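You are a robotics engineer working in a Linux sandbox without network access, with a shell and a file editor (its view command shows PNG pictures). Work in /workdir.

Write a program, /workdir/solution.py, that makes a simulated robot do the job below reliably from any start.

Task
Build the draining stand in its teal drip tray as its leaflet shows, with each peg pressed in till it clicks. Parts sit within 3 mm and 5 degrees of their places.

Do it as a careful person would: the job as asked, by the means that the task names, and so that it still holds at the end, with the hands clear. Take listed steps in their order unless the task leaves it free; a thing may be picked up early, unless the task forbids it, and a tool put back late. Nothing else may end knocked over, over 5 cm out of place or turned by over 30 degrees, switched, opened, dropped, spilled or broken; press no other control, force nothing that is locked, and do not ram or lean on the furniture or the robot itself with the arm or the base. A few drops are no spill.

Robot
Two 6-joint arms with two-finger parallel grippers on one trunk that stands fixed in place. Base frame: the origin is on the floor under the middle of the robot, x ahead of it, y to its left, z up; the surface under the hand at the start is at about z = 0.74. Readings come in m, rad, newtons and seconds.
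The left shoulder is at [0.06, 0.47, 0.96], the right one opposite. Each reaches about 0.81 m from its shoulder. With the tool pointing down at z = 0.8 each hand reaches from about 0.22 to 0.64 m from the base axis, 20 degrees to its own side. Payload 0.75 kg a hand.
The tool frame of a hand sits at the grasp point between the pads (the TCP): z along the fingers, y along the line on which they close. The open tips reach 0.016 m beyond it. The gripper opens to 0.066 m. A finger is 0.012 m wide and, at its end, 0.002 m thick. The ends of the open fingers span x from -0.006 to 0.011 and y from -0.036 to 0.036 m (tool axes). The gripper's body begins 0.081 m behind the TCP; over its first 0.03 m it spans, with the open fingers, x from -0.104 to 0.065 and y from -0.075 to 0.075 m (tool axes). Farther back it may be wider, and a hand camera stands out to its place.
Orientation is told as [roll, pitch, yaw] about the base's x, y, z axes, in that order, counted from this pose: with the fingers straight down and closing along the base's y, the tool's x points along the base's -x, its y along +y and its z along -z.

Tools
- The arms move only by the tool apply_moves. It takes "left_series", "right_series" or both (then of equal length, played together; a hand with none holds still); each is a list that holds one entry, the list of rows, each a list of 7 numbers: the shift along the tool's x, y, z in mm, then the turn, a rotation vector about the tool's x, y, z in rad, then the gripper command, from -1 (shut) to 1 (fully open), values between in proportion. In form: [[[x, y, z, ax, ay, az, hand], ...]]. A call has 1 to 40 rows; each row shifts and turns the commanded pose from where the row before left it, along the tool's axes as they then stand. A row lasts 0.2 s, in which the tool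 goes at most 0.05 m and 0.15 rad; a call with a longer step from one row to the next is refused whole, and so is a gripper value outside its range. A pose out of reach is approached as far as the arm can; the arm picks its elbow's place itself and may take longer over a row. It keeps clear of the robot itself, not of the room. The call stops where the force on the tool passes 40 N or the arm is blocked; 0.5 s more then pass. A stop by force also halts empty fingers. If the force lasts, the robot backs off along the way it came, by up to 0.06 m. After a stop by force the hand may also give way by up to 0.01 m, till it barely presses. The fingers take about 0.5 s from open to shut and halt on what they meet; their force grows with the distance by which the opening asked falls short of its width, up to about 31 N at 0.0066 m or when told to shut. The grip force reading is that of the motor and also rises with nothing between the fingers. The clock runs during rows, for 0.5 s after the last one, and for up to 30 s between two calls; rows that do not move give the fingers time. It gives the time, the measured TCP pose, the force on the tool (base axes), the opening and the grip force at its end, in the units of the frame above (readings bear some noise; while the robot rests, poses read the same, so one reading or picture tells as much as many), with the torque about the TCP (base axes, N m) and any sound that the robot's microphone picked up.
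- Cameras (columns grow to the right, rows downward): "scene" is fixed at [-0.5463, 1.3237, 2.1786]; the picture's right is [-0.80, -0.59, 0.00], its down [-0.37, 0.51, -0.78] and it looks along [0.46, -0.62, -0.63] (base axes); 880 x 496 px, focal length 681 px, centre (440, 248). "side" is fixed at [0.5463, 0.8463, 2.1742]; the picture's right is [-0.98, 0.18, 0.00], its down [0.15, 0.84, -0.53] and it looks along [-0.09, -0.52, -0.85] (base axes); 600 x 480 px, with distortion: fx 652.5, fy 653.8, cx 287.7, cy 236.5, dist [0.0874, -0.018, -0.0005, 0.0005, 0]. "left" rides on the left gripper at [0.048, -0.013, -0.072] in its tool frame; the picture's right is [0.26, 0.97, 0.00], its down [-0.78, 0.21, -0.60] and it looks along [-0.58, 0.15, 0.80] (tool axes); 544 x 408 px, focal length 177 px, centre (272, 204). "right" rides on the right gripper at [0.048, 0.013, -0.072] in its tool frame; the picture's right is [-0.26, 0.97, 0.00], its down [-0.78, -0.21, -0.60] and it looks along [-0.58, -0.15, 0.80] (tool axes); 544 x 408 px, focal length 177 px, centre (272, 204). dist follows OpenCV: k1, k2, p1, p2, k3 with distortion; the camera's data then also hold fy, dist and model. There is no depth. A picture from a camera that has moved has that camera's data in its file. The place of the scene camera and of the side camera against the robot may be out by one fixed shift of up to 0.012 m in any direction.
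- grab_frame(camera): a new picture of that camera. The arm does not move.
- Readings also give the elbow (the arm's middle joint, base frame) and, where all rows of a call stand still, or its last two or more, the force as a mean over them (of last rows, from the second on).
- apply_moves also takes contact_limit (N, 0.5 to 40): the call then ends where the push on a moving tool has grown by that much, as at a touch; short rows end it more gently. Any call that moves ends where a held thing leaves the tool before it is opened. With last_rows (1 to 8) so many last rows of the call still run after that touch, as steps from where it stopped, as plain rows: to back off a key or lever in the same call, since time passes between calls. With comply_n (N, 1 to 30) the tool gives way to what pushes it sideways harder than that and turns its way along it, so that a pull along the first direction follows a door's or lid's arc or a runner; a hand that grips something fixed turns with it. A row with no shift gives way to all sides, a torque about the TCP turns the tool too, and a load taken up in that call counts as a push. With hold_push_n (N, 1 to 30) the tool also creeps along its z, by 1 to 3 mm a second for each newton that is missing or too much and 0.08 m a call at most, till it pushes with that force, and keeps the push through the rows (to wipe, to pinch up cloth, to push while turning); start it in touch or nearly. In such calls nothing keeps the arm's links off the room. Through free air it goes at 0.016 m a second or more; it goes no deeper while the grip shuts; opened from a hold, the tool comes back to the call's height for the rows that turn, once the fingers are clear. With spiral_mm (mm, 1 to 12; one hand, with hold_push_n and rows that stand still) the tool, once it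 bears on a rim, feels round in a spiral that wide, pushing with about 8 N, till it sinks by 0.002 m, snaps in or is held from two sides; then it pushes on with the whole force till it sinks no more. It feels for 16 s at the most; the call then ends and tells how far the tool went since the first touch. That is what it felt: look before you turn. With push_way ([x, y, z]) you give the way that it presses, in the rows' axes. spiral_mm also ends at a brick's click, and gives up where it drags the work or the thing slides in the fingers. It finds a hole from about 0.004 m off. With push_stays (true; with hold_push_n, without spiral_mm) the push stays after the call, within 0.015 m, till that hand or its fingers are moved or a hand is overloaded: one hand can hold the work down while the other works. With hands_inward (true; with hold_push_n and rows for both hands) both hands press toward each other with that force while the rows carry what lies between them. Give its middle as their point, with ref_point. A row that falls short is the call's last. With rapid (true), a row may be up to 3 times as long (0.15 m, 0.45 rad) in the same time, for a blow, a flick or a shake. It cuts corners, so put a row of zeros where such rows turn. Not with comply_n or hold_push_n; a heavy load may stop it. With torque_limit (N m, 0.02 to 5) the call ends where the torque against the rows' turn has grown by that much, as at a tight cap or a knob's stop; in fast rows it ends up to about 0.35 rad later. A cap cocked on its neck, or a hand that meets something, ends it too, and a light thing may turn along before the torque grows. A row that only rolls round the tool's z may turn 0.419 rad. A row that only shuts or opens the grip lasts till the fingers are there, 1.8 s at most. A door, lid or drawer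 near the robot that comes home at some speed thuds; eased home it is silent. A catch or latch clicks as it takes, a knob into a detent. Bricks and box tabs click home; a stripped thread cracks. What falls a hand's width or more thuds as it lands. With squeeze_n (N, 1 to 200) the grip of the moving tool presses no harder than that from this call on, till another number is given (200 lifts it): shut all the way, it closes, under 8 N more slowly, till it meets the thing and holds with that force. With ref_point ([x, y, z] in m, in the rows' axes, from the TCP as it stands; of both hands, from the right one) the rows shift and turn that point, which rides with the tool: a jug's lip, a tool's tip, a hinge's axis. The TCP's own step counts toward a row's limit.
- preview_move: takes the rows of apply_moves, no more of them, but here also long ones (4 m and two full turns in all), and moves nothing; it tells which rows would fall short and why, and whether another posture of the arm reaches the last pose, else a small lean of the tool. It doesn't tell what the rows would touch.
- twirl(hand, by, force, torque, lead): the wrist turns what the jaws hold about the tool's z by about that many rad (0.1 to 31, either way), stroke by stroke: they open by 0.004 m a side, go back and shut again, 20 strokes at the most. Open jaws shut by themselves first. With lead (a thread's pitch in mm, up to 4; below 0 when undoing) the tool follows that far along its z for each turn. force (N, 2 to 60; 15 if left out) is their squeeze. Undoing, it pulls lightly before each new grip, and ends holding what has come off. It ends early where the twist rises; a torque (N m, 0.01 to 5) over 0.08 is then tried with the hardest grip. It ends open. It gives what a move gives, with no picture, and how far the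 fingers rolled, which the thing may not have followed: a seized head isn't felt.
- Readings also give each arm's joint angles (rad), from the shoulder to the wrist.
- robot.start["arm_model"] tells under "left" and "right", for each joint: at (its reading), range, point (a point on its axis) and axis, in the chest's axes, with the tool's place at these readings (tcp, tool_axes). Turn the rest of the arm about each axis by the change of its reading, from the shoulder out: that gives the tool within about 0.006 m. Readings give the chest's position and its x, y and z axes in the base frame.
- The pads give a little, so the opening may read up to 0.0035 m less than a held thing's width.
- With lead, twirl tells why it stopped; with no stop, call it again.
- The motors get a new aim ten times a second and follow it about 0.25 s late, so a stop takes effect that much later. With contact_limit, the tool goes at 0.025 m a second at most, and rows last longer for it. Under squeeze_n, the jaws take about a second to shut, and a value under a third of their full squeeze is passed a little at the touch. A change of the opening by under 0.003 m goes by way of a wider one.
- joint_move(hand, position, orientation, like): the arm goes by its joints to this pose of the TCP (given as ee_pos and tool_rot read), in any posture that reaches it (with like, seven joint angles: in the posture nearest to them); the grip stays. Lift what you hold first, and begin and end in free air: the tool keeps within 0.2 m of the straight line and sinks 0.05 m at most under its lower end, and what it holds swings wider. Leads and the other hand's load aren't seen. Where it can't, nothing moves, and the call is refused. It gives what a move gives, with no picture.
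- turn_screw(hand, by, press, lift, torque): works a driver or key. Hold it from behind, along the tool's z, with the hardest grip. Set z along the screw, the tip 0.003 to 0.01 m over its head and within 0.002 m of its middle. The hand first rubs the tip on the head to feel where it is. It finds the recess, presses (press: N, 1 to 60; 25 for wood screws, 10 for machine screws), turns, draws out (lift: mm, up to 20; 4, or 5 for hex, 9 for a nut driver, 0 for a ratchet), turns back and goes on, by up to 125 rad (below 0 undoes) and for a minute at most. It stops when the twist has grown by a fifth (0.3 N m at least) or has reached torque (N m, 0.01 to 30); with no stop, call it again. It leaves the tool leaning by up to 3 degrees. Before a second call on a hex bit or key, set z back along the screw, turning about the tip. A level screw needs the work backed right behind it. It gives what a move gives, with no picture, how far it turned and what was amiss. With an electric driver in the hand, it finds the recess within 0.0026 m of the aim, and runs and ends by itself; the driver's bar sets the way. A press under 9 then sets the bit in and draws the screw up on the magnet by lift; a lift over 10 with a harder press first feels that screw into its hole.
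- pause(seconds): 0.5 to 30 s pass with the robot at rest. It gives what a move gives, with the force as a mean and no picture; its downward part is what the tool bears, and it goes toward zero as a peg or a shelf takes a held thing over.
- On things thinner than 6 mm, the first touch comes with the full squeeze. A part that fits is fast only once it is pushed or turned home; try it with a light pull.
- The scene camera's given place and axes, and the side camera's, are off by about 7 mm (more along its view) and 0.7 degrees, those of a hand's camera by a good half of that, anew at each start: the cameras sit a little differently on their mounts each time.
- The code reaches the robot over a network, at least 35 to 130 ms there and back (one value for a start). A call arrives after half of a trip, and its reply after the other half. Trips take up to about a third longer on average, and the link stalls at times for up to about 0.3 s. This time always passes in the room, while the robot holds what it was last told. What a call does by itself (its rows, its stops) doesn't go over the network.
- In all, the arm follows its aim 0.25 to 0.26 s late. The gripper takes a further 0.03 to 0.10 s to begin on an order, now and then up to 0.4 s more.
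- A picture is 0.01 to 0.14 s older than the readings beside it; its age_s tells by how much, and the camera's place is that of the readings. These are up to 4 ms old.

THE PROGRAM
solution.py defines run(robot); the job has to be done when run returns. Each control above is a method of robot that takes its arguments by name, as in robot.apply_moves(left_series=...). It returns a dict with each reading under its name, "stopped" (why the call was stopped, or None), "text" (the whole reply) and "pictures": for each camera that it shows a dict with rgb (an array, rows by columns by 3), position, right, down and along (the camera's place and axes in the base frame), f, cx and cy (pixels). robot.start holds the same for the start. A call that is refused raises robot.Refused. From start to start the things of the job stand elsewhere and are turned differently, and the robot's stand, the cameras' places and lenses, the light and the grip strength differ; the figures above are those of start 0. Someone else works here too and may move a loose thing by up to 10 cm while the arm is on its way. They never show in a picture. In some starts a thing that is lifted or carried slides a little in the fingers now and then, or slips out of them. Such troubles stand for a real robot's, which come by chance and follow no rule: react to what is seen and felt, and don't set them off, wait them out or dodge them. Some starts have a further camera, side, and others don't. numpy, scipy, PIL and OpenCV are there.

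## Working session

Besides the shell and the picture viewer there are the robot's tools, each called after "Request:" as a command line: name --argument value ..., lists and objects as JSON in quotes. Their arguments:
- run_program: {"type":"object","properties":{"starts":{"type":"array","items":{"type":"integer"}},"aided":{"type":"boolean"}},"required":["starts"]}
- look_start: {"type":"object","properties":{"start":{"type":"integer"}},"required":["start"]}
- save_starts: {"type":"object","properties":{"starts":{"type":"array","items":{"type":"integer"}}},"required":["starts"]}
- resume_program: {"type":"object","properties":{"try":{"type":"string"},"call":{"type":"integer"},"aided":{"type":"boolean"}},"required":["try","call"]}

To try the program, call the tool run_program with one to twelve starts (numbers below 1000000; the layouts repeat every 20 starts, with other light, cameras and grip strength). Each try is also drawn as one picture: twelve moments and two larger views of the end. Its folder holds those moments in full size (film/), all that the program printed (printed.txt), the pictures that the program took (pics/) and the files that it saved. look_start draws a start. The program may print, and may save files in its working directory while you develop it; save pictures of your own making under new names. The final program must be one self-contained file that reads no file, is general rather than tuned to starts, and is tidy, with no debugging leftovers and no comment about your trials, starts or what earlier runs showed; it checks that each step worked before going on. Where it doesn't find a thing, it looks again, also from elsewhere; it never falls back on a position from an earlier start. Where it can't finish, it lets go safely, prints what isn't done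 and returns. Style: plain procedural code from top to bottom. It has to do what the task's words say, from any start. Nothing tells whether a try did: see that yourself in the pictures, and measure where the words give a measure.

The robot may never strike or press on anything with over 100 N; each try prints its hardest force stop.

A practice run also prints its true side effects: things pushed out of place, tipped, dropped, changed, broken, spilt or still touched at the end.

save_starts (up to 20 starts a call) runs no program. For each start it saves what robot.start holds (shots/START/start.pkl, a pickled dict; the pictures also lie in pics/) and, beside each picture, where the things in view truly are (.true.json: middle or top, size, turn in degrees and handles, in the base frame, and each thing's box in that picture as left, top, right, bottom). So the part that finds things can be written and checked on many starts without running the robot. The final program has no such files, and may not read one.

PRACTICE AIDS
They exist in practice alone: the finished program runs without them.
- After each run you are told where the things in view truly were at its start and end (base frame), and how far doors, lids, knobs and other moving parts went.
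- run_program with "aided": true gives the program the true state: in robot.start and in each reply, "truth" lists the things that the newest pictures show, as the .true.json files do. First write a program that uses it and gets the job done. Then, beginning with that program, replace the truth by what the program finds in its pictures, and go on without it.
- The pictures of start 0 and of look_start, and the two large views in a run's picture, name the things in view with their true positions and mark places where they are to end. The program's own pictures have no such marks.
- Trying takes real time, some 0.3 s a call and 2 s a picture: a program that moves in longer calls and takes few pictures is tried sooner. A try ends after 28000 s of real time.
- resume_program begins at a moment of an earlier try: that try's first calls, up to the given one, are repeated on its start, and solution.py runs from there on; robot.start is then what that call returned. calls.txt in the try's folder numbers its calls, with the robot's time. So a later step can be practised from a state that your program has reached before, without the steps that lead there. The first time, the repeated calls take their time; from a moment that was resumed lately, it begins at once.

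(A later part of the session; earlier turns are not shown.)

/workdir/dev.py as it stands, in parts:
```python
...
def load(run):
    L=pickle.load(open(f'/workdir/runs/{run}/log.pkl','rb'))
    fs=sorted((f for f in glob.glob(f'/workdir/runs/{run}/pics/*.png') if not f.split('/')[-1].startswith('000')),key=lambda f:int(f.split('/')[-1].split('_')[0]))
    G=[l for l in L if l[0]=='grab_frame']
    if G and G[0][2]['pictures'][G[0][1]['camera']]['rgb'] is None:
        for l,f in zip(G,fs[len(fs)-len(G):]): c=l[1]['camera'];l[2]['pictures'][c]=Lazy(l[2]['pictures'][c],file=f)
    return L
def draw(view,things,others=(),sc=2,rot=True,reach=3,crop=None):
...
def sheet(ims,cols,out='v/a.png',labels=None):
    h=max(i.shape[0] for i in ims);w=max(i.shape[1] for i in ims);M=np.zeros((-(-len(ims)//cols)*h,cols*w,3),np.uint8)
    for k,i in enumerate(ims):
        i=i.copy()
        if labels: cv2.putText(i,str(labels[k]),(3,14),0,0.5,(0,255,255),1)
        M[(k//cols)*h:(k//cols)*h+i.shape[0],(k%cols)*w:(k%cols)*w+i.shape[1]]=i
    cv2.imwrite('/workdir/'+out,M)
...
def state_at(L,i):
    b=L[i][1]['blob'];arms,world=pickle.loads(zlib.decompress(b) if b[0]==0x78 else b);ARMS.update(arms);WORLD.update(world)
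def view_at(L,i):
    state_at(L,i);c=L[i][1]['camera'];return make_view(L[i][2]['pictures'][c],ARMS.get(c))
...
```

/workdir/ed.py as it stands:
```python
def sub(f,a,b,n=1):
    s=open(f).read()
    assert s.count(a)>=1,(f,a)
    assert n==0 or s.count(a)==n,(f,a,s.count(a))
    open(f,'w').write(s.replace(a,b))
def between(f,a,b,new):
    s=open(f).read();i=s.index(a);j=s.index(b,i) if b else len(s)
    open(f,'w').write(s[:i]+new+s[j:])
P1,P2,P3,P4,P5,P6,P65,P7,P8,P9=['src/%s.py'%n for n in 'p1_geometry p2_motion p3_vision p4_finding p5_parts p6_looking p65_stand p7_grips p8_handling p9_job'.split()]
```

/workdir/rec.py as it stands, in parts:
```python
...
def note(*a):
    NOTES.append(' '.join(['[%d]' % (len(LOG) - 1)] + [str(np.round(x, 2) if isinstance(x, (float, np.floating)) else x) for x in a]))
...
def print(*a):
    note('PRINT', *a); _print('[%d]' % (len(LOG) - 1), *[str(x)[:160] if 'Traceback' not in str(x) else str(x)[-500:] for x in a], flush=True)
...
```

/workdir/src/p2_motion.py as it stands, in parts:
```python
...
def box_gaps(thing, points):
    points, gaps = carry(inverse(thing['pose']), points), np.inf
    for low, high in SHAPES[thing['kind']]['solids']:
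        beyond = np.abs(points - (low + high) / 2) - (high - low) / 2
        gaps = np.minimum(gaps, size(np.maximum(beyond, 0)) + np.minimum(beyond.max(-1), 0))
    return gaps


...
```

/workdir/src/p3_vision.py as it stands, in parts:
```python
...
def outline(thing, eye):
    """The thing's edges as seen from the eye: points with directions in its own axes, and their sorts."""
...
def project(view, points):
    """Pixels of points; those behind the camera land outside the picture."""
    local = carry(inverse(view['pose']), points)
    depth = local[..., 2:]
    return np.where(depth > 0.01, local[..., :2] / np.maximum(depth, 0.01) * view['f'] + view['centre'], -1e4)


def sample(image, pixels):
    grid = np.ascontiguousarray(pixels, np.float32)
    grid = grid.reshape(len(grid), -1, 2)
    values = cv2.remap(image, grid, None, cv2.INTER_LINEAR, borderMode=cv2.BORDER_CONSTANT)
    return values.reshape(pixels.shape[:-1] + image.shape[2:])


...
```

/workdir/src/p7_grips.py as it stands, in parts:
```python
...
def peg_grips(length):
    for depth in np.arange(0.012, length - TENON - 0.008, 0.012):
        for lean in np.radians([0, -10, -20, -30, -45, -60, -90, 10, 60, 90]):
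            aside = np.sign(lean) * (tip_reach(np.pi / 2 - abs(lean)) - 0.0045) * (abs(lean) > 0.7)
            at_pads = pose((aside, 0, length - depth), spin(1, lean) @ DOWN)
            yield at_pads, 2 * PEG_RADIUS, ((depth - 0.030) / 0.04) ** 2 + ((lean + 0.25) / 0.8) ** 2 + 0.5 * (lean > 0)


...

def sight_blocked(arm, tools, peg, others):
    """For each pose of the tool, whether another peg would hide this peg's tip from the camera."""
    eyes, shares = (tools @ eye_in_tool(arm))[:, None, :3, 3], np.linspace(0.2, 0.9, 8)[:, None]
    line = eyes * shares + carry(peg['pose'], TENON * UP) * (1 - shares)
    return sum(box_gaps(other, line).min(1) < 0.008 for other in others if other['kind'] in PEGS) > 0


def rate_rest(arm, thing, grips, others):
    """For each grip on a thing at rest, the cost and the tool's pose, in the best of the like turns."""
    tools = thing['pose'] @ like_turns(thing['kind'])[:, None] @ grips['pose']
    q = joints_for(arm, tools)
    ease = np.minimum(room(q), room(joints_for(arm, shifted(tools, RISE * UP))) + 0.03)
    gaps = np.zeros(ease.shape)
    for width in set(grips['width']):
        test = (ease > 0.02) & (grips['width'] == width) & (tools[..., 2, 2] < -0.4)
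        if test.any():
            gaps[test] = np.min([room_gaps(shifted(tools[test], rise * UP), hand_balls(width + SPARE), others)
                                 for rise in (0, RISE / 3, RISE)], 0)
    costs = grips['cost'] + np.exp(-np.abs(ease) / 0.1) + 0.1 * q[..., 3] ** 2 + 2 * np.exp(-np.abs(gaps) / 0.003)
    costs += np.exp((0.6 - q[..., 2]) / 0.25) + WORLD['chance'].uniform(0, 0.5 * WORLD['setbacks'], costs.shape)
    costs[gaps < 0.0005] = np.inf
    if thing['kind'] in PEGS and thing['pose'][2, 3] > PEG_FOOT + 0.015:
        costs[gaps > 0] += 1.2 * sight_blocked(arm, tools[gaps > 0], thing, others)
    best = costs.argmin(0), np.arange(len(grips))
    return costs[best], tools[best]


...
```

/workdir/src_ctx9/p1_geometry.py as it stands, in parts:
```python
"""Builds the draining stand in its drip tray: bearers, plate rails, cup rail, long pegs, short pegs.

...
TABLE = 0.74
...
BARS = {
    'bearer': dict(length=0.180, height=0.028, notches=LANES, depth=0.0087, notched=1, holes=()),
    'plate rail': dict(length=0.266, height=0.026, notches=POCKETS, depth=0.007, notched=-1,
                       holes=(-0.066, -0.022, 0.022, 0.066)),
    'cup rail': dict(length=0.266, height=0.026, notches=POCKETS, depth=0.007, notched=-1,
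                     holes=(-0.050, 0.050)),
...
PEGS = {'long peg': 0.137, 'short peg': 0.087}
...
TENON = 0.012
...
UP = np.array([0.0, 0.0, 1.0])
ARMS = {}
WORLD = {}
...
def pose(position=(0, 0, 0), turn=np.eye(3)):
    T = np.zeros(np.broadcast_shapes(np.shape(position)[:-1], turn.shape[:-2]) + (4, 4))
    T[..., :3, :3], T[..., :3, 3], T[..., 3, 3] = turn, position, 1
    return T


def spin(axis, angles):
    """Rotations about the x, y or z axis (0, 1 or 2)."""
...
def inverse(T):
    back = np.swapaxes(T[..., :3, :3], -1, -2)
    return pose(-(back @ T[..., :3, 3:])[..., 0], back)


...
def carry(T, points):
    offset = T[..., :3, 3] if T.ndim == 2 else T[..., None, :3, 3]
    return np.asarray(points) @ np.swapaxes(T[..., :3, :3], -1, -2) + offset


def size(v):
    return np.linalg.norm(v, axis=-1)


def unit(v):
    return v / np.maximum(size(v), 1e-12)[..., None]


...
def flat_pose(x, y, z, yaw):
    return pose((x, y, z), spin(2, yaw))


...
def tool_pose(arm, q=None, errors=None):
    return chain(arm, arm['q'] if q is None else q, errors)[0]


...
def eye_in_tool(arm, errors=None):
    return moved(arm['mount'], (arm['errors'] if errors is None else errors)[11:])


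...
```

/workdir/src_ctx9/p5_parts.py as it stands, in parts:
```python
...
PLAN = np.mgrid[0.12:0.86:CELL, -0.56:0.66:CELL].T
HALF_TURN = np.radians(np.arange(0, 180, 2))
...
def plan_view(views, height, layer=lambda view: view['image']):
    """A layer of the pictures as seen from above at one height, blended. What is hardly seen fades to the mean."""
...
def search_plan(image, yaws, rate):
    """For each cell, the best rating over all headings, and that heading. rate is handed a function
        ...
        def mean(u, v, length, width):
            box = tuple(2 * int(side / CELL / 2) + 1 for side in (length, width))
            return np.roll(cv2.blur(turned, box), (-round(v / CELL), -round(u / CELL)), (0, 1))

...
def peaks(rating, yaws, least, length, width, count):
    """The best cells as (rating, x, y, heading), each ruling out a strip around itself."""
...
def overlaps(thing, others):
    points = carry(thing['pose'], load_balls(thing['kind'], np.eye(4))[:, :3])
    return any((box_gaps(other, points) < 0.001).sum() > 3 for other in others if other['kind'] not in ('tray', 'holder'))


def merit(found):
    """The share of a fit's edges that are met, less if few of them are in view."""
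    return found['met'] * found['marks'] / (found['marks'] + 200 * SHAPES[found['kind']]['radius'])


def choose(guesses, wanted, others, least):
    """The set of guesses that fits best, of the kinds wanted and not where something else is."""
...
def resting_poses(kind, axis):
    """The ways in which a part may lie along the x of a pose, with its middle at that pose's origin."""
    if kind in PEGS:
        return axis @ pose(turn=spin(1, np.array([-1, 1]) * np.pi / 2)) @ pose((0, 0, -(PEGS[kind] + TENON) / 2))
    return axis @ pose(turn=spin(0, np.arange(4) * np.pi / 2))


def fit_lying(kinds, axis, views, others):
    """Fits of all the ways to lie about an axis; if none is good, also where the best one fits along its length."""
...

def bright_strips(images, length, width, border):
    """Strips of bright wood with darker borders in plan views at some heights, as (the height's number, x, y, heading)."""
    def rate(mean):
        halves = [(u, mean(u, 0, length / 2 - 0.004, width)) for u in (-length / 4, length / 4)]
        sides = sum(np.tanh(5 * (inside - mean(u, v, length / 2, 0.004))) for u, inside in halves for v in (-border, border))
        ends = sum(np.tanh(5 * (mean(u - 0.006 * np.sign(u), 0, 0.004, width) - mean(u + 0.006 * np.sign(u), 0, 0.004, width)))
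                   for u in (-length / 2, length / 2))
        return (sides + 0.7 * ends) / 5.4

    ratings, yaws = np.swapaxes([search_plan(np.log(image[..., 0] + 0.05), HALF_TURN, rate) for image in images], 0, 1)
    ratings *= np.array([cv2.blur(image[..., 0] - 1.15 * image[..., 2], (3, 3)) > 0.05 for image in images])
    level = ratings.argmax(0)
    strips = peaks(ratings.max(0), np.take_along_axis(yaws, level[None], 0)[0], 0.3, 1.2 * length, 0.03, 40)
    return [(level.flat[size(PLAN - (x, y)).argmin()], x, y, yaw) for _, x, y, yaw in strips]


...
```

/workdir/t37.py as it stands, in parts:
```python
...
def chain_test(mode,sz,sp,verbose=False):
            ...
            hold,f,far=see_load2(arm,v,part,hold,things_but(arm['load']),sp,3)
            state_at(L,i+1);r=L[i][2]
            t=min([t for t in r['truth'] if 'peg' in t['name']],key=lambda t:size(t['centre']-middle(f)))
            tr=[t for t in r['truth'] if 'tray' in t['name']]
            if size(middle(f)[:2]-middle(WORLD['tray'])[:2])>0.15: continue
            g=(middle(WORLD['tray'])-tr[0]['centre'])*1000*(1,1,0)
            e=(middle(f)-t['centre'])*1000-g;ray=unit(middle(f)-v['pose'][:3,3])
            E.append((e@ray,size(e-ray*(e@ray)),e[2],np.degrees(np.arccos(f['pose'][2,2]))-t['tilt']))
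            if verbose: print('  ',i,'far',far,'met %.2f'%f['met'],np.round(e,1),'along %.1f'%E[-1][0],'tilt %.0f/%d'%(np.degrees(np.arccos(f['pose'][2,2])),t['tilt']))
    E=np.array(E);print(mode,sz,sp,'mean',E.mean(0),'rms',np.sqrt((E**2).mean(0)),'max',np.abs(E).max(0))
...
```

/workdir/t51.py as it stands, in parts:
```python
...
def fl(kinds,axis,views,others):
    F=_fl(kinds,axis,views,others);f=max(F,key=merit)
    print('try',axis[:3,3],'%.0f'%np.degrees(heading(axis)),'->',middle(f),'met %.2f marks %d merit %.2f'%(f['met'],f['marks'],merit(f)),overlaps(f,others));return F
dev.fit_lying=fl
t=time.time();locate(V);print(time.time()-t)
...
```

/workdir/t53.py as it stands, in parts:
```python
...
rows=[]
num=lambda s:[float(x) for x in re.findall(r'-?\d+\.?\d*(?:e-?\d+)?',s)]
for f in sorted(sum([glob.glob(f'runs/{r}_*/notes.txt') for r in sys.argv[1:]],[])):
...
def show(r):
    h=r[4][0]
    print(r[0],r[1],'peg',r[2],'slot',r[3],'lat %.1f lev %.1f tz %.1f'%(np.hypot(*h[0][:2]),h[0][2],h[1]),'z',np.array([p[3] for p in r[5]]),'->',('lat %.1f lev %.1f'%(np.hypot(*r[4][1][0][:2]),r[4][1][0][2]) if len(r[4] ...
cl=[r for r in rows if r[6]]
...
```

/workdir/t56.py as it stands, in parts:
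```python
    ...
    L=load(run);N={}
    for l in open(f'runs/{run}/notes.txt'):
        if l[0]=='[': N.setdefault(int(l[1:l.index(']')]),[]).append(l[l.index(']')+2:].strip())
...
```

View /workdir/v/a.png

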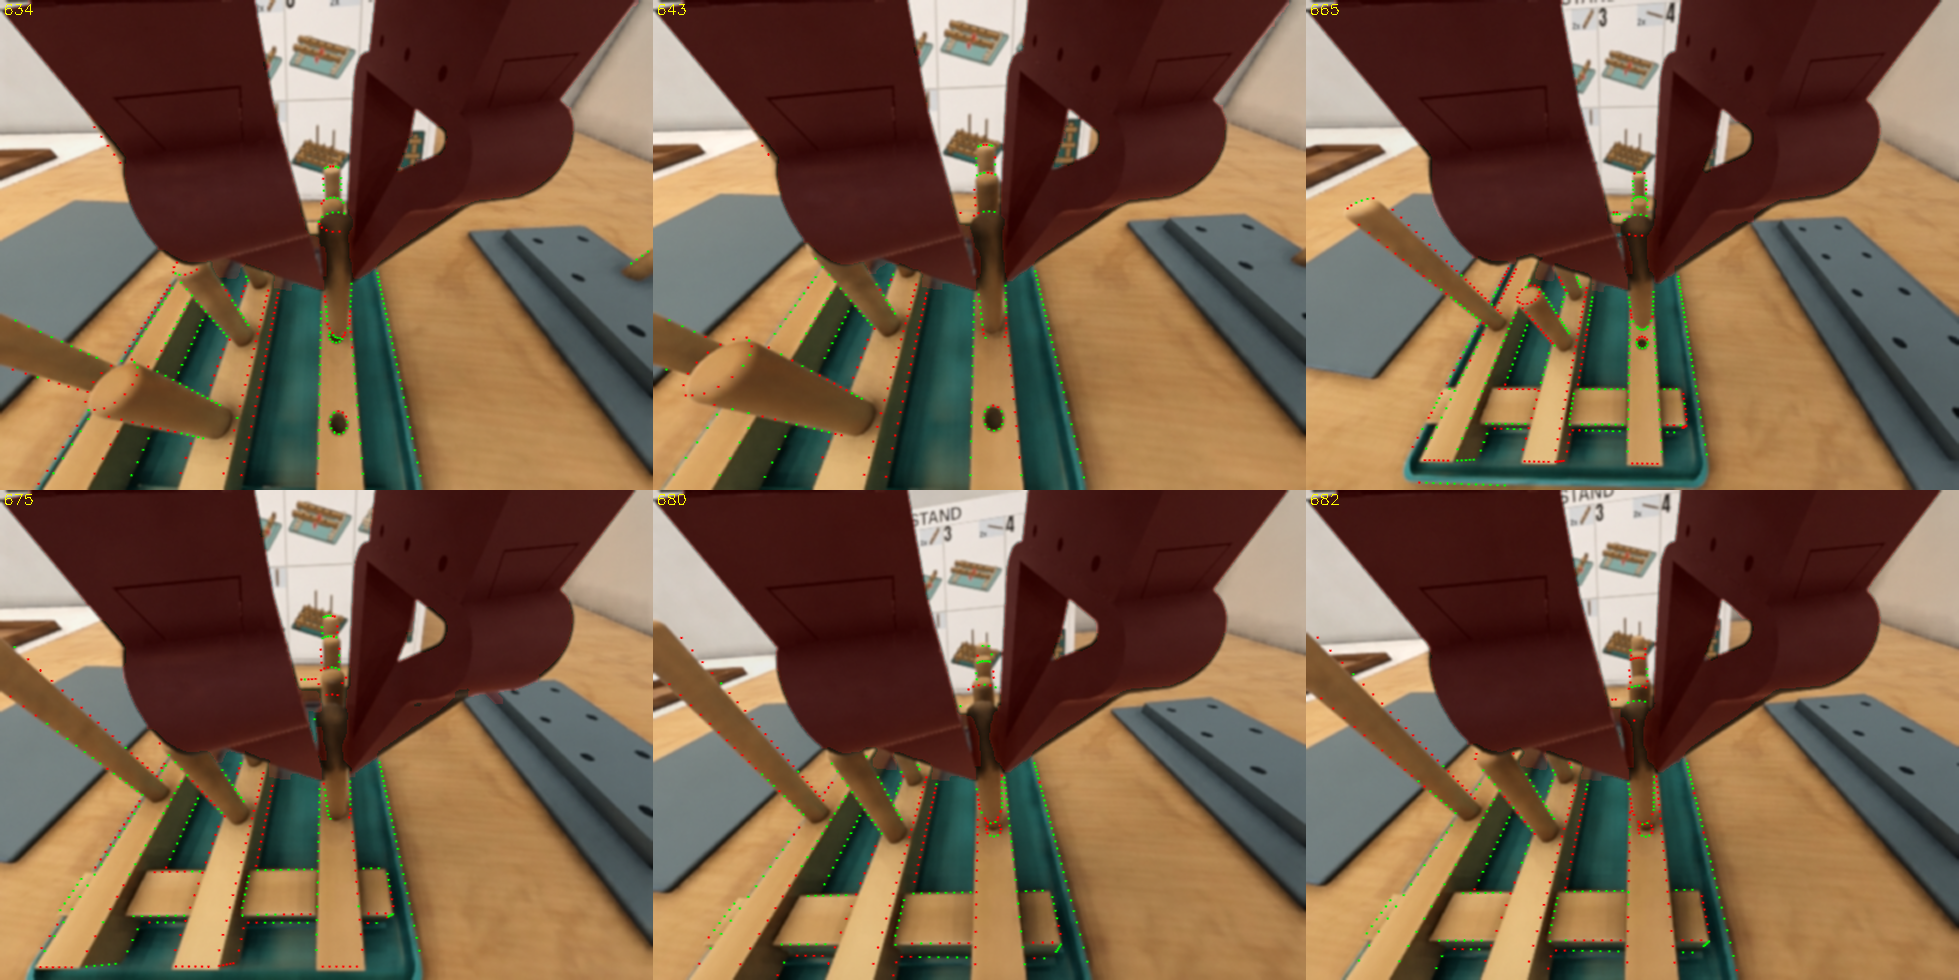

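```bash
cd /workdir; cat > t57.py <<'E'
from dev import *
import os,re
num=lambda s:[float(x) for x in re.findall(r'-?\d+\.?\d*(?:e-?\d+)?',s)]
R=[]
for run in sorted(os.listdir('runs')):
    if not run.startswith(tuple(sys.argv[1:])): continue
    L=load(run);N={}
    for l in open(f'runs/{run}/notes.txt'):
        if l[0]=='[': N.setdefault(int(l[1:l.index(']')]),[]).append(l[l.index(']')+2:].strip())
    for i in sorted(N):
        h=[x for x in N[i] if x.startswith('HEIGHT') and 'tilt' in x]
        if not h: continue
        state_at(L,i+1);arm=ARMS[L[i][1]['camera']]
        if not arm['load']: continue
        eye=(tool_pose(arm)@eye_in_tool(arm))[:3,3];d=carry(inverse(WORLD['tray']['pose']),eye)-carry(inverse(WORLD['tray']['pose']),arm['load']['pose'][:3,3])
        n=num(h[0]);ld=num([x for x in N[i] if x.startswith('load')][0])
        R.append((np.degrees(np.arctan2(abs(d[1]),abs(d[0]))),np.degrees(np.arctan2(d[2],size(d[:2]))),np.hypot(*n[:2]),n[2],np.hypot(*n[3:5]),ld[0],ld[1],arm['load']['kind']=='long peg',np.degrees(np.arcsin(arm['hold'][0,2]))))
R=np.array(R)
def tab(col,edges,m0):
    for a,b in zip(edges,edges[1:]):
        m=m0&(R[:,col]>=a)&(R[:,col]<b)
        if m.any(): print(a,b,'n',m.sum(),'lat %.1f'%R[m,2].mean(),'lat>4: %.2f'%(R[m,2]>4).mean(),'rim %.2f'%(R[m,3]>10.6).mean(),'tilt %.0f'%R[m,4].mean(),'far %.2f'%(R[m,5]>0).mean(),'met %.2f'%R[m,6].mean())
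for long in (0,1):
    print('long',long);tab(0,[0,8,16,30,45,60,75,91],R[:,7]==long)
    print('lean');tab(8,[-90,-50,-35,-25,-15,-5,5,15,25,35,50,90],R[:,7]==long)
E
python3 t57.py 042 043
```

```text
long 0
0 8 n 13 lat 3.7 lat>4: 0.46 rim 0.15 tilt 55 far 0.54 met 0.84
8 16 n 9 lat 2.5 lat>4: 0.11 rim 0.00 tilt 32 far 0.11 met 0.94
16 30 n 65 lat 2.0 lat>4: 0.06 rim 0.06 tilt 25 far 0.35 met 0.87
30 45 n 46 lat 1.2 lat>4: 0.02 rim 0.11 tilt 20 far 0.11 met 0.92
45 60 n 71 lat 1.1 lat>4: 0.00 rim 0.06 tilt 21 far 0.06 met 0.92
60 75 n 21 lat 1.1 lat>4: 0.05 rim 0.10 tilt 22 far 0.05 met 0.95
75 91 n 41 lat 0.8 lat>4: 0.00 rim 0.02 tilt 15 far 0.07 met 0.92
lean
-35 -25 n 38 lat 1.3 lat>4: 0.08 rim 0.08 tilt 19 far 0.00 met 0.94
-25 -15 n 172 lat 1.4 lat>4: 0.04 rim 0.05 tilt 23 far 0.08 met 0.92
-15 -5 n 54 lat 1.7 lat>4: 0.04 rim 0.13 tilt 23 far 0.54 met 0.84
-5 5 n 1 lat 2.1 lat>4: 0.00 rim 0.00 tilt 33 far 1.00 met 0.81
5 15 n 1 lat 4.8 lat>4: 1.00 rim 0.00 tilt 96 far 1.00 met 0.64
long 1
0 8 n 4 lat 1.9 lat>4: 0.00 rim 0.00 tilt 14 far 0.00 met 0.88
16 30 n 6 lat 2.6 lat>4: 0.33 rim 0.17 tilt 18 far 0.33 met 0.90
30 45 n 10 lat 3.7 lat>4: 0.40 rim 0.10 tilt 31 far 0.00 met 0.94
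45 60 n 28 lat 3.1 lat>4: 0.18 rim 0.00 tilt 25 far 0.07 met 0.93
60 75 n 18 lat 6.2 lat>4: 0.56 rim 0.11 tilt 47 far 0.22 met 0.88
75 91 n 16 lat 3.3 lat>4: 0.38 rim 0.00 tilt 28 far 0.12 met 0.91
lean
-50 -35 n 11 lat 7.1 lat>4: 0.45 rim 0.09 tilt 44 far 0.27 met 0.87
-35 -25 n 60 lat 3.5 lat>4: 0.33 rim 0.03 tilt 29 far 0.08 met 0.92
-25 -15 n 11 lat 2.1 lat>4: 0.18 rim 0.09 tilt 22 far 0.18 met 0.93
```

```bash
cd /workdir; python3 - <<'E'
from ed import *
between(P7,'def sight_blocked(','def rate_rest(','''def poor_sight(arm, tools, peg, others):
    """For each pose of the tool, a cost if the camera would see this peg along its rail, or its tip behind another peg."""
    eyes, shares = (tools @ eye_in_tool(arm))[:, None, :3, 3], np.linspace(0.2, 0.9, 8)[:, None]
    line = eyes * shares + carry(peg['pose'], TENON * UP) * (1 - shares)
    along = unit((eyes[:, 0] - peg['pose'][:3, 3])[:, :2]) @ WORLD['tray']['pose'][:2, 0]
    return 0.5 * along ** 8 + 1.2 * (sum(box_gaps(other, line).min(1) < 0.008 for other in others if other['kind'] in PEGS) > 0)


''')
sub(P7,"+= 1.2 * sight_blocked(arm,","+= poor_sight(arm,")
sub(P7,"((lean + 0.25) / 0.8) ** 2","((lean + 0.4) / 0.8) ** 2")
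E
cat t51.py; python3 - <<'E'
from dev import *
L=load('042_start58')
G=[i for i in range(424,446) if L[i][0]=='grab_frame'];print(G)
print([t for t in L[G[-1]][2]['truth'] if 'long' in t['name']])
sheet([draw(view_at(L,i),[],[],0.9) for i in G[:8]],4)
E
```

```text
from dev import *
import dev
# t51.py RUN a b : replay a search
run,a,b=sys.argv[1],int(sys.argv[2]),int(sys.argv[3])
L=load(run);V=[view_at(L,i) for i in range(a,b+1) if L[i][0]=='grab_frame'];state_at(L,b)
for v in V: v['arm']=ARMS[v['arm']['hand']]
print(len(V),[ (p['kind'],middle(p) if 'pose' in p else None) for p in WORLD['lost']])
kind=WORLD['lost'][0]['kind']
T=[t for i in range(a,b+1) for t in L[i][2].get('truth',[]) if kind in t['name']]
print({(tuple(t['centre']),t['yaw'],t['tilt']) for t in T})
_fl=dev.fit_lying
def fl(kinds,axis,views,others):
    F=_fl(kinds,axis,views,others);f=max(F,key=merit)
    print('try',axis[:3,3],'%.0f'%np.degrees(heading(axis)),'->',middle(f),'met %.2f marks %d merit %.2f'%(f['met'],f['marks'],merit(f)),overlaps(f,others));return F
dev.fit_lying=fl
t=time.time();locate(V);print(time.time()-t)
ims=[np.clip(plan_view(V,TABLE+h)*200,0,255).astype(np.uint8)[::-1,:,::-1] for h in (0.02,0.045)]
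sheet([cv2.resize(np.ascontiguousarray(np.rot90(i)),None,fx=1.5,fy=1.5) for i in ims],2)
[428, 430, 432, 434, 437, 439, 441, 443, 445]
[{'name': 'long peg', 'centre': [0.473, 0.051, 0.84], 'size': [0.013, 0.013, 0.137], 'yaw': 3.0, 'tilt': 1, 'foot_top_z': [0.771, 0.908]}, {'name': 'long peg', 'centre': [0.33, -0.053, 0.775], 'size': [0.013, 0.013, 0.137], 'yaw': -41.0, 'tilt': 116, 'foot_top_z': [0.739, 0.811]}]
```

View /workdir/v/a.png

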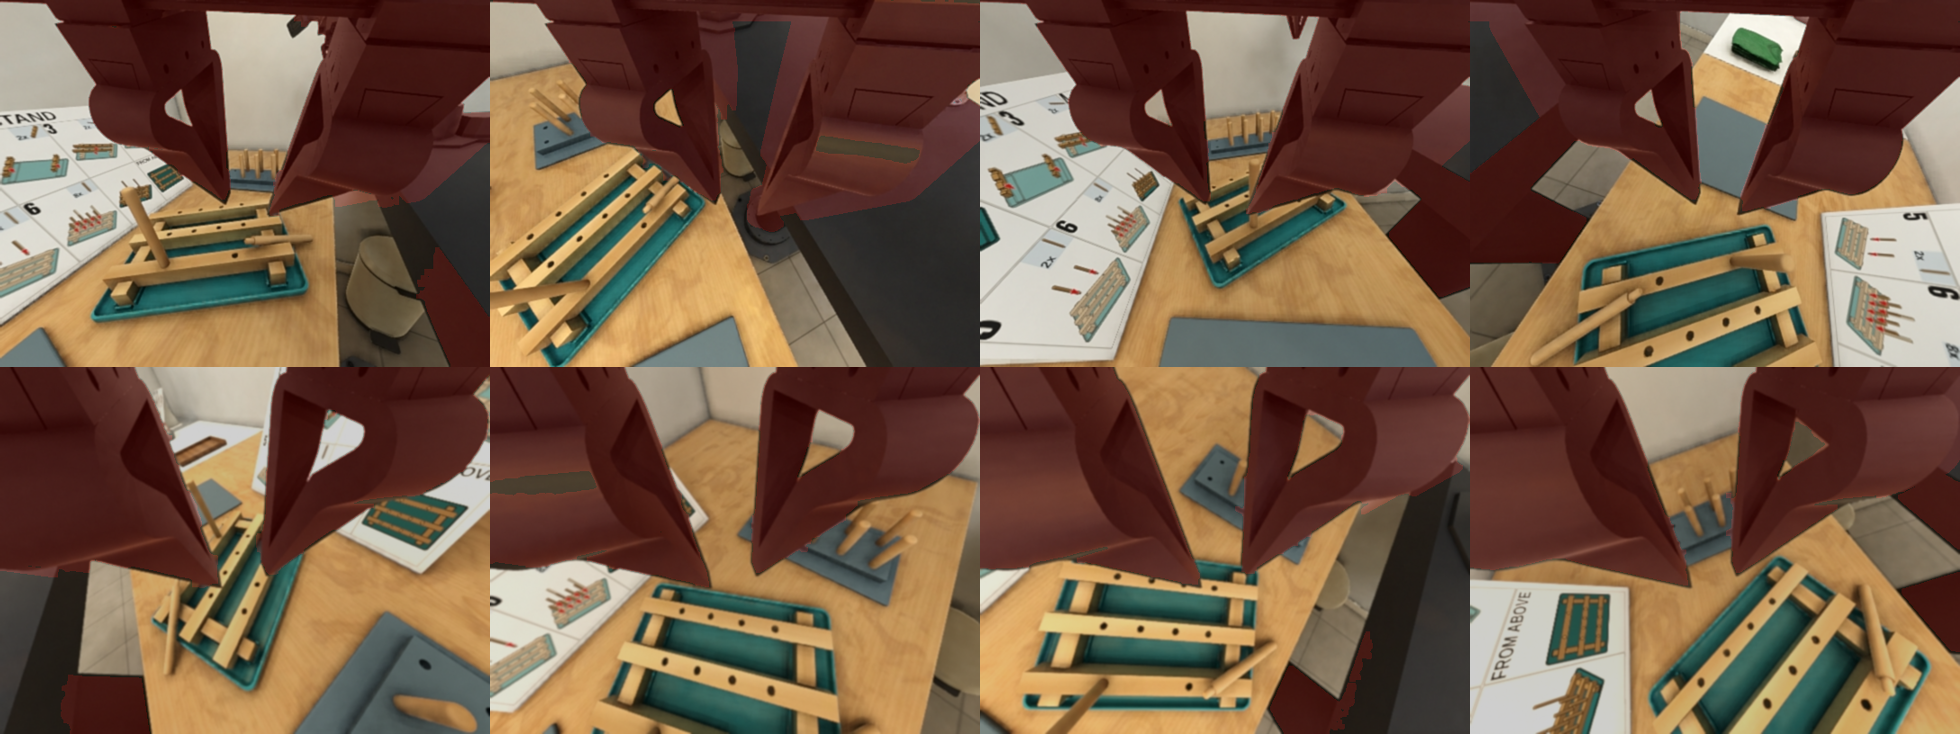

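```bash
cd /workdir; cat src/p1_geometry.py | sed -n 1,120p
```

```text
"""Builds the draining stand in its drip tray: bearers, plate rails, cup rail, long pegs, short pegs.

Both arms first measure their own errors on the tray's outline. Every part is then found by fitting
its edges in the hand cameras' pictures, looked at again before it is gripped and before it is set
down, and checked in its place afterwards. Lengths are in metres, poses are 4 x 4 matrices.
"""
from itertools import permutations

import cv2
import numpy as np
from scipy.spatial import cKDTree
from scipy.spatial.transform import Rotation

HANDS = ('left', 'right')
TABLE = 0.74
MAT = 0.008
WIDTH = 0.020
NOTCH = 0.021
TRAY_SIZE = np.array([0.290, 0.210, 0.014])
TRAY_CORNER = 0.012
TRAY_WALL = np.array([(-0.0003, 0.0135), (0.0, 0.0122), (-0.0022, 0.004)])
TRAY_FLOOR = 0.0045
FENCE_TOP = 0.0124
POCKET_HALF = np.array([0.0132, 0.0932, 0])
POCKETS = (-0.105, 0.105)
LANES = (-0.062, 0.0, 0.062)
HOLE_RADIUS = 0.0045
BARS = {
    'bearer': dict(length=0.180, height=0.028, notches=LANES, depth=0.0087, notched=1, holes=()),
    'plate rail': dict(length=0.266, height=0.026, notches=POCKETS, depth=0.007, notched=-1,
                       holes=(-0.066, -0.022, 0.022, 0.066)),
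    'cup rail': dict(length=0.266, height=0.026, notches=POCKETS, depth=0.007, notched=-1,
                     holes=(-0.050, 0.050)),
}
PEGS = {'long peg': 0.137, 'short peg': 0.087}
PEG_RADIUS = 0.0065
ROUNDING = 0.002
TENON = 0.012
TENON_RADIUS = 0.004
PEG_FOOT = TABLE + 0.010
DOWN = np.diag([-1.0, 1.0, -1.0])
UP = np.array([0.0, 0.0, 1.0])

ARMS = {}
WORLD = {}


# ---------------------------------------------------------------- poses (single or stacked)

def pose(position=(0, 0, 0), turn=np.eye(3)):
    T = np.zeros(np.broadcast_shapes(np.shape(position)[:-1], turn.shape[:-2]) + (4, 4))
    T[..., :3, :3], T[..., :3, 3], T[..., 3, 3] = turn, position, 1
    return T


def spin(axis, angles):
    """Rotations about the x, y or z axis (0, 1 or 2)."""
    i, j = (axis + 1) % 3, (axis + 2) % 3
    R = np.zeros(np.shape(angles) + (3, 3))
    R[..., axis, axis], R[..., i, i], R[..., j, j] = 1, np.cos(angles), np.cos(angles)
    R[..., j, i], R[..., i, j] = np.sin(angles), -np.sin(angles)
    return R


def rotation(vector):
    return Rotation.from_rotvec(vector).as_matrix()


def rotation_vector(R):
    return Rotation.from_matrix(R).as_rotvec()


def inverse(T):
    back = np.swapaxes(T[..., :3, :3], -1, -2)
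    return pose(-(back @ T[..., :3, 3:])[..., 0], back)


def difference(A, B):
    """Shift and turn that lead from A to B, in A's axes."""
    D = inverse(A) @ B
    return np.concatenate([D[..., :3, 3], rotation_vector(D[..., :3, :3])], -1)


def moved(T, step):
    step = np.array(step, float)
    return T @ pose(step[..., :3], rotation(step[..., 3:]))


def shifted(T, shift):
    return pose(shift) @ T


def carry(T, points):
    offset = T[..., :3, 3] if T.ndim == 2 else T[..., None, :3, 3]
    return np.asarray(points) @ np.swapaxes(T[..., :3, :3], -1, -2) + offset


def size(v):
    return np.linalg.norm(v, axis=-1)


def unit(v):
    return v / np.maximum(size(v), 1e-12)[..., None]


def heading(T):
    return np.arctan2(T[1, 0], T[0, 0])


def flat_pose(x, y, z, yaw):
    return pose((x, y, z), spin(2, yaw))


# ---------------------------------------------------------------- arms

JOINT_AXES = (2, 1, 1, 0, 1, 0)
TOOL_IN_WRIST = spin(1, np.pi / 2)
EASY_RANGE = np.array([(-1.5, 1.5), (-2.6, -0.2), (0.36, 2.5), (-2.2, 2.2), (0.3, 1.85), (-2.95, 2.95)])
NO_ERRORS = np.zeros(17)
DEAD_BAND = (0.005, 0.0016, 0.0075, 0.003, 0.004, 0.006)
```

```bash
cd /workdir; python3 - <<'E'
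from ed import *
between(P5,'def bright_strips(',None,'''def bright_strips(views, length, tops):
    """The axes of strips of bright wood with darker borders, in plan views at some heights."""
    def rate(mean):
        halves = [(u, mean(u, 0, length / 2 - 0.004, 0.016)) for u in (-length / 4, length / 4)]
        sides = sum(np.tanh(5 * (inside - mean(u, v, length / 2, 0.004))) for u, inside in halves for v in (-0.016, 0.016))
        ends = sum(np.tanh(5 * (mean(u - 0.006 * np.sign(u), 0, 0.004, 0.016) - mean(u + 0.006 * np.sign(u), 0, 0.004, 0.016)))
                   for u in (-length / 2, length / 2))
        return (sides + 0.7 * ends) / 5.4

    images = [plan_view(views, TABLE + top) for top in tops]
    ratings, yaws = np.swapaxes([search_plan(np.log(image[..., 0] + 0.05), HALF_TURN, rate) for image in images], 0, 1)
    ratings *= np.array([cv2.blur(image[..., 0] - 1.15 * image[..., 2], (3, 3)) > 0.05 for image in images])
    level = ratings.argmax(0)
    strips = peaks(ratings.max(0), np.take_along_axis(yaws, level[None], 0)[0], 0.3, 1.2 * length, 0.03, 40)
    return [flat_pose(x, y, TABLE + tops[level.flat[size(PLAN - (x, y)).argmin()]] - 0.012, yaw) for _, x, y, yaw in strips]


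def strange_edges(view, things):
    """Where the picture shows wood among edges that belong to no known thing: the cosine and sine of their doubled
    direction, blurred so that a rod's two flanks add up."""
    strange, eye = (view['free'] > 4).astype(np.uint8), view['pose'][:3, 3]
    for thing in things:
        if thing['kind'] in ('tray', *BARS, *PEGS):
            for x, y in project(view, carry(thing['pose'], outline(thing, eye)[0][:, :3])).astype(int).tolist():
                cv2.circle(strange, (x, y), 3, 0, -1)
    red, blue = view['image'][..., 0], view['image'][..., 2]
    down, right = np.gradient(np.log(red + 0.05))
    doubled = np.dstack([right ** 2 - down ** 2, 2 * right * down]) * (strange / (right ** 2 + down ** 2 + 0.04 ** 2))[..., None]
    return (cv2.GaussianBlur(doubled, (0, 0), 4) * (red > 1.25 * blue)[..., None]).astype(np.float32)


def rod_axes(views, length, things):
    """Lines at any slope on which the strange edges of several pictures agree."""
    grid = np.concatenate([PLAN[::2, ::2] * np.ones((18, 1, 1, 1)), np.zeros((18, *PLAN[::2, ::2].shape[:2], 1))], -1)
    grid[..., 2] = TABLE + 0.006 + 0.004 * np.arange(18)[:, None, None]
    grid = grid.reshape(-1, grid.shape[2], 3).astype(np.float32)
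    planes = np.zeros(grid.shape + (3,), np.float32)
    for view in views:
        cosine, sine = np.moveaxis(sample(strange_edges(view, things), project(view, grid)), 2, 0)
        angle, rays = np.arctan2(sine, cosine) / 2, grid - view['pose'][:3, 3]
        normals = unit(np.cross(rays, np.dstack([-np.sin(angle), np.cos(angle)]) @ view['pose'][:3, :2].T))
        planes += (np.hypot(cosine, sine) * (size(rays) < 0.4))[..., None, None] * normals[..., None] * normals[..., None, :]
    strong = np.trace(planes, axis1=2, axis2=3) > 0.3
    points, (values, vectors) = grid[strong], np.linalg.eigh(planes[strong])
    ratings, axes = np.sqrt(values[:, 2] * np.maximum(values[:, 1], 0)) - 2 * values[:, 0], []
    for thing in things:
        ratings[box_gaps(thing, points) < 0.002] = 0
    while len(axes) < 40 and ratings.max(initial=0) > 0.1:
        best = ratings.argmax()
        along = vectors[best, :, 0]
        ahead, aside = (points - points[best]) @ along, size(np.cross(points - points[best], along))
        weights = np.maximum(ratings, 0) ** 2 * (aside < 0.006) * (np.abs(ahead) < length) * (np.abs(vectors[:, :, 0] @ along) > 0.95)
        turn = spin(2, np.arctan2(along[1], along[0])) @ spin(1, -np.arcsin(along[2]))
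        axes.append(pose(points[best] + along * np.average(ahead, weights=weights), turn))
        note('   rod', ratings[best], axes[-1][:3, 3] * 1000, along * 10)
        ratings[(aside < 0.014) & (np.abs(ahead) < length / 2)] = 0
    return axes


def find_lying(views, wanted, others):
    """Parts of the wanted kinds that lie about."""
    lengths = {kind: PEGS[kind] - TENON if kind in PEGS else BARS[kind]['length'] for kind in wanted}
    tops = (0.020, 0.027, 0.035) if len(wanted) > 2 else (0.020, 0.027, 0.035, 0.045, 0.055)
    guesses = []
    for length in sorted(set(lengths.values()), reverse=True):
        kinds, tried = [kind for kind in lengths if lengths[kind] == length], 0
        for axis in rod_axes(views, length, others) if kinds[0] in PEGS else bright_strips(views, length, tops):
            sure = [guess for guess in guesses if merit(guess) > 0.78]
            if tried < 8 + 12 * (kinds[0] in PEGS) and not overlaps(dict(kind=kinds[0], pose=resting_poses(kinds[0], axis)[0]), others + sure):
                guesses += fit_lying(kinds, axis, views, others)
                tried += 1
    return choose(guesses, wanted, others, 0.64)
''')
E
sed -i '/^ims=/,$d' t51.py; python3 t51.py 042_start58 424 445 | cut -c1-150;  python3 t51.py 043_start69 472 495 | cut -c1-150
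```

```text
9 [('long peg', array([0.39, 0.  , 0.84]))]
{((0.473, 0.051, 0.84), 3.0, 1), ((0.33, -0.053, 0.775), -41.0, 116)}
   rod 1.4333693 [311.77 -79.62 754.51] [6.32 6.82 3.67]
   rod 1.0220188 [302.29 -67.18 749.25] [5.56 7.8  2.87]
   rod 0.9986737 [316.55 -56.08 773.38] [5.85 7.04 4.02]
   rod 0.9667351 [319.2  -76.75 775.91] [6.1  6.14 5.01]
   rod 0.9120075 [349.82 -42.23 778.6 ] [6.97 6.79 2.3 ]
   rod 0.86171913 [327.33 -88.6  791.14] [6.01 2.79 7.49]
   rod 0.7954025 [284.22   4.32 749.91] [ 5.45  8.1  -2.17]
   rod 0.76671284 [536.24 164.7  745.8 ] [ 9.99 -0.44  0.13]
   rod 0.7068341 [278.03  27.73 796.18] [-3.82 -6.23 -6.83]
   rod 0.64487016 [ 326.17 -102.8   797.75] [6.18 1.2  7.77]
   rod 0.6078846 [236.99  30.23 789.33] [3.41 4.75 8.11]
   rod 0.6006887 [347.82  38.31 751.48] [8.77 4.68 1.1 ]
   rod 0.58022344 [198.53  -6.63 796.28] [6.89 3.74 6.21]
   rod 0.5765288 [295.65 -34.01 802.38] [-3.27 -7.52 -5.73]
   rod 0.56807923 [317.2  -95.37 754.36] [8.56 4.49 2.58]
   rod 0.56437993 [356.03  -7.98 786.02] [6.85 5.65 4.6 ]
   rod 0.55076927 [ 665.38 -184.7   804.86] [ 7.19 -3.65 -5.92]
   rod 0.54780585 [531.95 136.03 773.97] [ 7.84 -4.17  4.59]
   rod 0.53269464 [246.85   5.63 791.37] [1.6  6.94 7.02]
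   rod 0.5283589 [ 652.34 -198.06  811.94] [ 8.3  -3.94 -3.94]
   rod 0.5230239 [ 423.94 -120.25  812.15] [8.67 4.58 1.99]
   rod 0.5191521 [252.92  16.82 779.3 ] [1.27 6.68 7.33]
   rod 0.51550126 [228.36  12.4  746.99] [3.2  3.53 8.79]
   rod 0.5112977 [ 442.31 -159.17  786.48] [8.22 5.07 2.58]
   rod 0.49903032 [ 414.37 -184.7   813.46] [8.79 3.77 2.93]
   rod 0.49666294 [534.44 -15.04 795.49] [-6.6   4.05  6.33]
   rod 0.48825893 [543.33  98.23 811.74] [ 7.23  4.85 -4.91]
   rod 0.4840637 [325.36 -71.59 801.04] [5.42 4.46 7.12]
   rod 0.48372564 [ 450.28 -139.05  801.13] [7.78 5.51 3.03]
   rod 0.4770579 [ 684.12 -183.49  807.98] [ 7.59 -3.26 -5.63]
   rod 0.47295102 [ 195.53 -108.8   785.41] [4.29 7.25 5.39]
   rod 0.46362582 [561.04 168.14 800.19] [ 8.03 -0.39 -5.95]
   rod 0.45609862 [ 257.99 -174.4   766.63] [4.02 3.86 8.3 ]
   rod 0.4538082 [258.63 -76.9  778.04] [3.83 3.51 8.54]
   rod 0.4442245 [674.4  -63.51 806.11] [-4.16  6.1   6.75]
   rod 0.44315594 [ 443.41 -159.72  771.74] [8.2  5.19 2.43]
   rod 0.4390548 [332.52 -51.47 757.58] [4.55 4.57 7.64]
   rod 0.43694374 [ 467.17 -102.41  753.27] [ 8.63  4.87 -1.31]
   rod 0.43549487 [455.54 -32.46 810.48] [ 8.91  4.54 -0.17]
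   rod 0.43244895 [285.09  18.68 779.6 ] [3.3  8.11 4.83]
try [ 0.31 -0.08  0.75] 47 -> [ 0.32 -0.08  0.76] met 0.29 marks 392 merit 0.28 False
try [ 0.32 -0.06  0.77] 50 -> [ 0.33 -0.05  0.77] met 0.70 marks 418 merit 0.68 False
try [ 0.32 -0.08  0.78] 45 -> [ 0.32 -0.07  0.78] met 0.29 marks 435 merit 0.28 False
try [ 0.35 -0.04  0.78] 44 -> [ 0.34 -0.05  0.77] met 0.38 marks 365 merit 0.36 False
try [ 0.33 -0.09  0.79] 25 -> [ 0.33 -0.09  0.79] met 0.36 marks 330 merit 0.34 False
try [0.28 0.   0.75] 56 -> [0.28 0.   0.74] met 0.21 marks 258 merit 0.20 False
try [0.54 0.16 0.75] -3 -> [0.53 0.16 0.74] met 0.30 marks 220 merit 0.28 False
try [0.28 0.03 0.8 ] -121 -> [0.27 0.02 0.79] met 0.32 marks 307 merit 0.31 False
try [ 0.33 -0.1   0.8 ] 11 -> [ 0.32 -0.1   0.8 ] met 0.34 marks 342 merit 0.33 False
try [0.24 0.03 0.79] 54 -> [0.23 0.02 0.78] met 0.19 marks 283 merit 0.18 False
try [0.35 0.04 0.75] 28 -> [0.35 0.04 0.75] met 0.41 marks 217 merit 0.38 False
try [ 0.2  -0.01  0.8 ] 28 -> [ 0.19 -0.    0.79] met 0.31 marks 135 merit 0.28 True
try [ 0.3  -0.03  0.8 ] -113 -> [ 0.3  -0.03  0.8 ] met 0.32 marks 380 merit 0.30 False
try [0.53 0.14 0.77] -28 -> [0.53 0.14 0.77] met 0.18 marks 240 merit 0.17 False
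try [0.25 0.01 0.79] 77 -> [0.25 0.01 0.79] met 0.29 marks 249 merit 0.27 False
try [ 0.65 -0.2   0.81] -25 -> [ 0.65 -0.2   0.81] met 0.31 marks 230 merit 0.29 False
try [ 0.42 -0.12  0.81] 28 -> [ 0.41 -0.12  0.81] met 0.33 marks 356 merit 0.32 False
try [0.25 0.02 0.78] 79 -> [0.25 0.02 0.78] met 0.24 marks 287 merit 0.23 False
try [0.23 0.01 0.75] 48 -> [0.23 0.01 0.74] met 0.28 marks 294 merit 0.27 False
try [ 0.44 -0.16  0.79] 32 -> [ 0.44 -0.16  0.79] met 0.25 marks 287 merit 0.24 False
FOUND long peg [325.58 -54.74 774.63] met 0.6992335087687979 up [ 8.96  0.11 -4.44]
21.85270857810974
10 [('long peg', array([ 0.52, -0.  ,  0.84]))]
set()
   rod 0.9759993 [444.23 132.01 746.  ] [ 9.99  0.36 -0.12]
   rod 0.90132457 [500.85 -63.89 794.95] [3.71 9.28 0.27]
   rod 0.890532 [501.38 -48.07 776.59] [3.8  9.22 0.81]
   rod 0.8691758 [479.16 -93.96 781.95] [3.92 9.2  0.21]
   rod 0.83762556 [514.74 -29.3  793.9 ] [ 3.78  9.26 -0.14]
   rod 0.8057861 [549.84 131.28 746.77] [ 9.99  0.27 -0.3 ]
   rod 0.8028317 [581.28  38.51 808.97] [ 7.09 -2.01 -6.76]
   rod 0.76543796 [342.11  77.39 749.77] [ 8.32  5.48 -0.91]
   rod 0.70509195 [353.38  82.28 800.53] [ 1.53 -6.    7.85]
   rod 0.68911785 [509.9  132.   745.96] [10.    0.01 -0.19]
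   rod 0.6699652 [414.96  75.67 782.4 ] [ 9.97 -0.47  0.58]
   rod 0.6612531 [547.89 -28.23 786.96] [ 5.33  5.49 -6.44]
   rod 0.638432 [573.71 119.64 796.32] [ 5.66  2.12 -7.97]
   rod 0.614666 [499.95 -53.88 811.77] [ 4.09  9.08 -0.9 ]
   rod 0.5999983 [329.64 149.69 785.99] [-3.55 -3.64 -8.61]
   rod 0.5899014 [399.95  76.73 813.06] [ 9.59 -1.73  2.22]
   rod 0.58661854 [349.6  132.24 745.92] [10.    0.18 -0.06]
   rod 0.5844462 [640.29  86.47 800.02] [ 5.71 -2.04 -7.95]
   rod 0.5772663 [445.76  61.28 749.7 ] [ 9.79 -2.    0.48]
   rod 0.57097137 [528.59 -28.28 761.19] [ 4.7   5.25 -7.1 ]
   rod 0.5690855 [529.06  57.89 791.3 ] [ 9.9  -1.23  0.76]
   rod 0.5682491 [544.69  47.88 745.99] [ 9.84 -1.76 -0.1 ]
   rod 0.55983543 [388.25 -79.83 790.29] [5.9  4.1  6.96]
   rod 0.5476199 [379.46  74.8  745.83] [ 9.94 -1.04 -0.15]
   rod 0.5424764 [582.76  54.7  803.43] [-6.73  3.32  6.61]
   rod 0.5215166 [501.12 -25.55 798.86] [ 4.56  8.79 -1.36]
   rod 0.5022273 [417.36  80.03 766.94] [9.98 0.02 0.7 ]
   rod 0.4995624 [683.39 -93.39 796.07] [0.63 9.78 2.  ]
   rod 0.49693477 [490.28 -90.45 755.18] [-2.87 -4.1   8.66]
   rod 0.4872354 [436.03  79.07 807.91] [ 9.85 -0.76  1.56]
   rod 0.4860972 [ 590.23 -185.94  811.72] [ 5.88  5.42 -6.  ]
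   rod 0.4837622 [265.2  127.71 785.4 ] [-3.32  0.81 -9.4 ]
   rod 0.47892392 [548.6  121.94 761.61] [ 9.85  0.87 -1.52]
   rod 0.47757185 [652.19  75.94 801.77] [-6.24  2.13  7.52]
   rod 0.47423902 [387.11  96.85 785.13] [ 9.59 -2.    1.99]
   rod 0.472988 [515.11  11.88 752.25] [4.51 0.62 8.9 ]
   rod 0.46661788 [580.21 180.31 806.3 ] [ 4.42 -3.88 -8.09]
   rod 0.46424386 [478.8  -98.73 810.33] [ 4.    9.1  -1.12]
   rod 0.4577327 [503.93 -50.89 760.25] [3.46 9.26 1.49]
   rod 0.45525318 [553.55  63.85 783.85] [-1.88 -7.83  5.93]
try [0.44 0.13 0.75] 2 -> [0.41 0.13 0.75] met 0.46 marks 322 merit 0.44 False
try [ 0.5  -0.06  0.79] 68 -> [ 0.5  -0.06  0.79] met 0.79 marks 359 merit 0.76 False
try [ 0.5  -0.05  0.78] 68 -> [ 0.5  -0.06  0.79] met 0.78 marks 359 merit 0.75 False
try [ 0.48 -0.09  0.78] 67 -> [ 0.5  -0.06  0.79] met 0.71 marks 364 merit 0.68 False
try [ 0.51 -0.03  0.79] 68 -> [ 0.5  -0.06  0.79] met 0.79 marks 355 merit 0.76 False
try [0.55 0.13 0.75] 2 -> [0.51 0.13 0.75] met 0.52 marks 342 merit 0.50 False
try [0.58 0.04 0.81] -16 -> [0.59 0.04 0.8 ] met 0.29 marks 370 merit 0.28 False
try [0.34 0.08 0.75] 33 -> [0.35 0.08 0.74] met 0.27 marks 319 merit 0.26 False
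try [0.35 0.08 0.8 ] -76 -> [0.35 0.08 0.8 ] met 0.27 marks 340 merit 0.26 False
try [0.51 0.13 0.75] 0 -> [0.48 0.13 0.75] met 0.53 marks 326 merit 0.51 False
try [0.41 0.08 0.78] -3 -> [0.41 0.07 0.78] met 0.36 marks 372 merit 0.34 False
try [0.57 0.12 0.8 ] 21 -> [0.58 0.12 0.79] met 0.30 marks 388 merit 0.29 False
try [ 0.5  -0.05  0.81] 66 -> [ 0.5  -0.06  0.82] met 0.33 marks 359 merit 0.32 False
try [0.33 0.15 0.79] -134 -> [0.32 0.15 0.79] met 0.28 marks 353 merit 0.27 False
try [0.4  0.08 0.81] -10 -> [0.39 0.07 0.81] met 0.35 marks 373 merit 0.33 False
try [0.35 0.13 0.75] 1 -> [0.36 0.13 0.75] met 0.33 marks 363 merit 0.32 False
try [0.45 0.06 0.75] -12 -> [0.44 0.06 0.75] met 0.46 marks 246 merit 0.43 False
try [ 0.53 -0.03  0.76] 48 -> [ 0.53 -0.01  0.75] met 0.39 marks 205 merit 0.37 False
try [0.53 0.06 0.79] -7 -> [0.49 0.06 0.78] met 0.49 marks 384 merit 0.47 False
try [0.54 0.05 0.75] -10 -> [0.48 0.06 0.76] met 0.50 marks 313 merit 0.48 False
FOUND long peg [496.01 -62.63 791.4 ] met 0.7904785011894818 up [10.   -0.    0.07]
36.58143711090088
```

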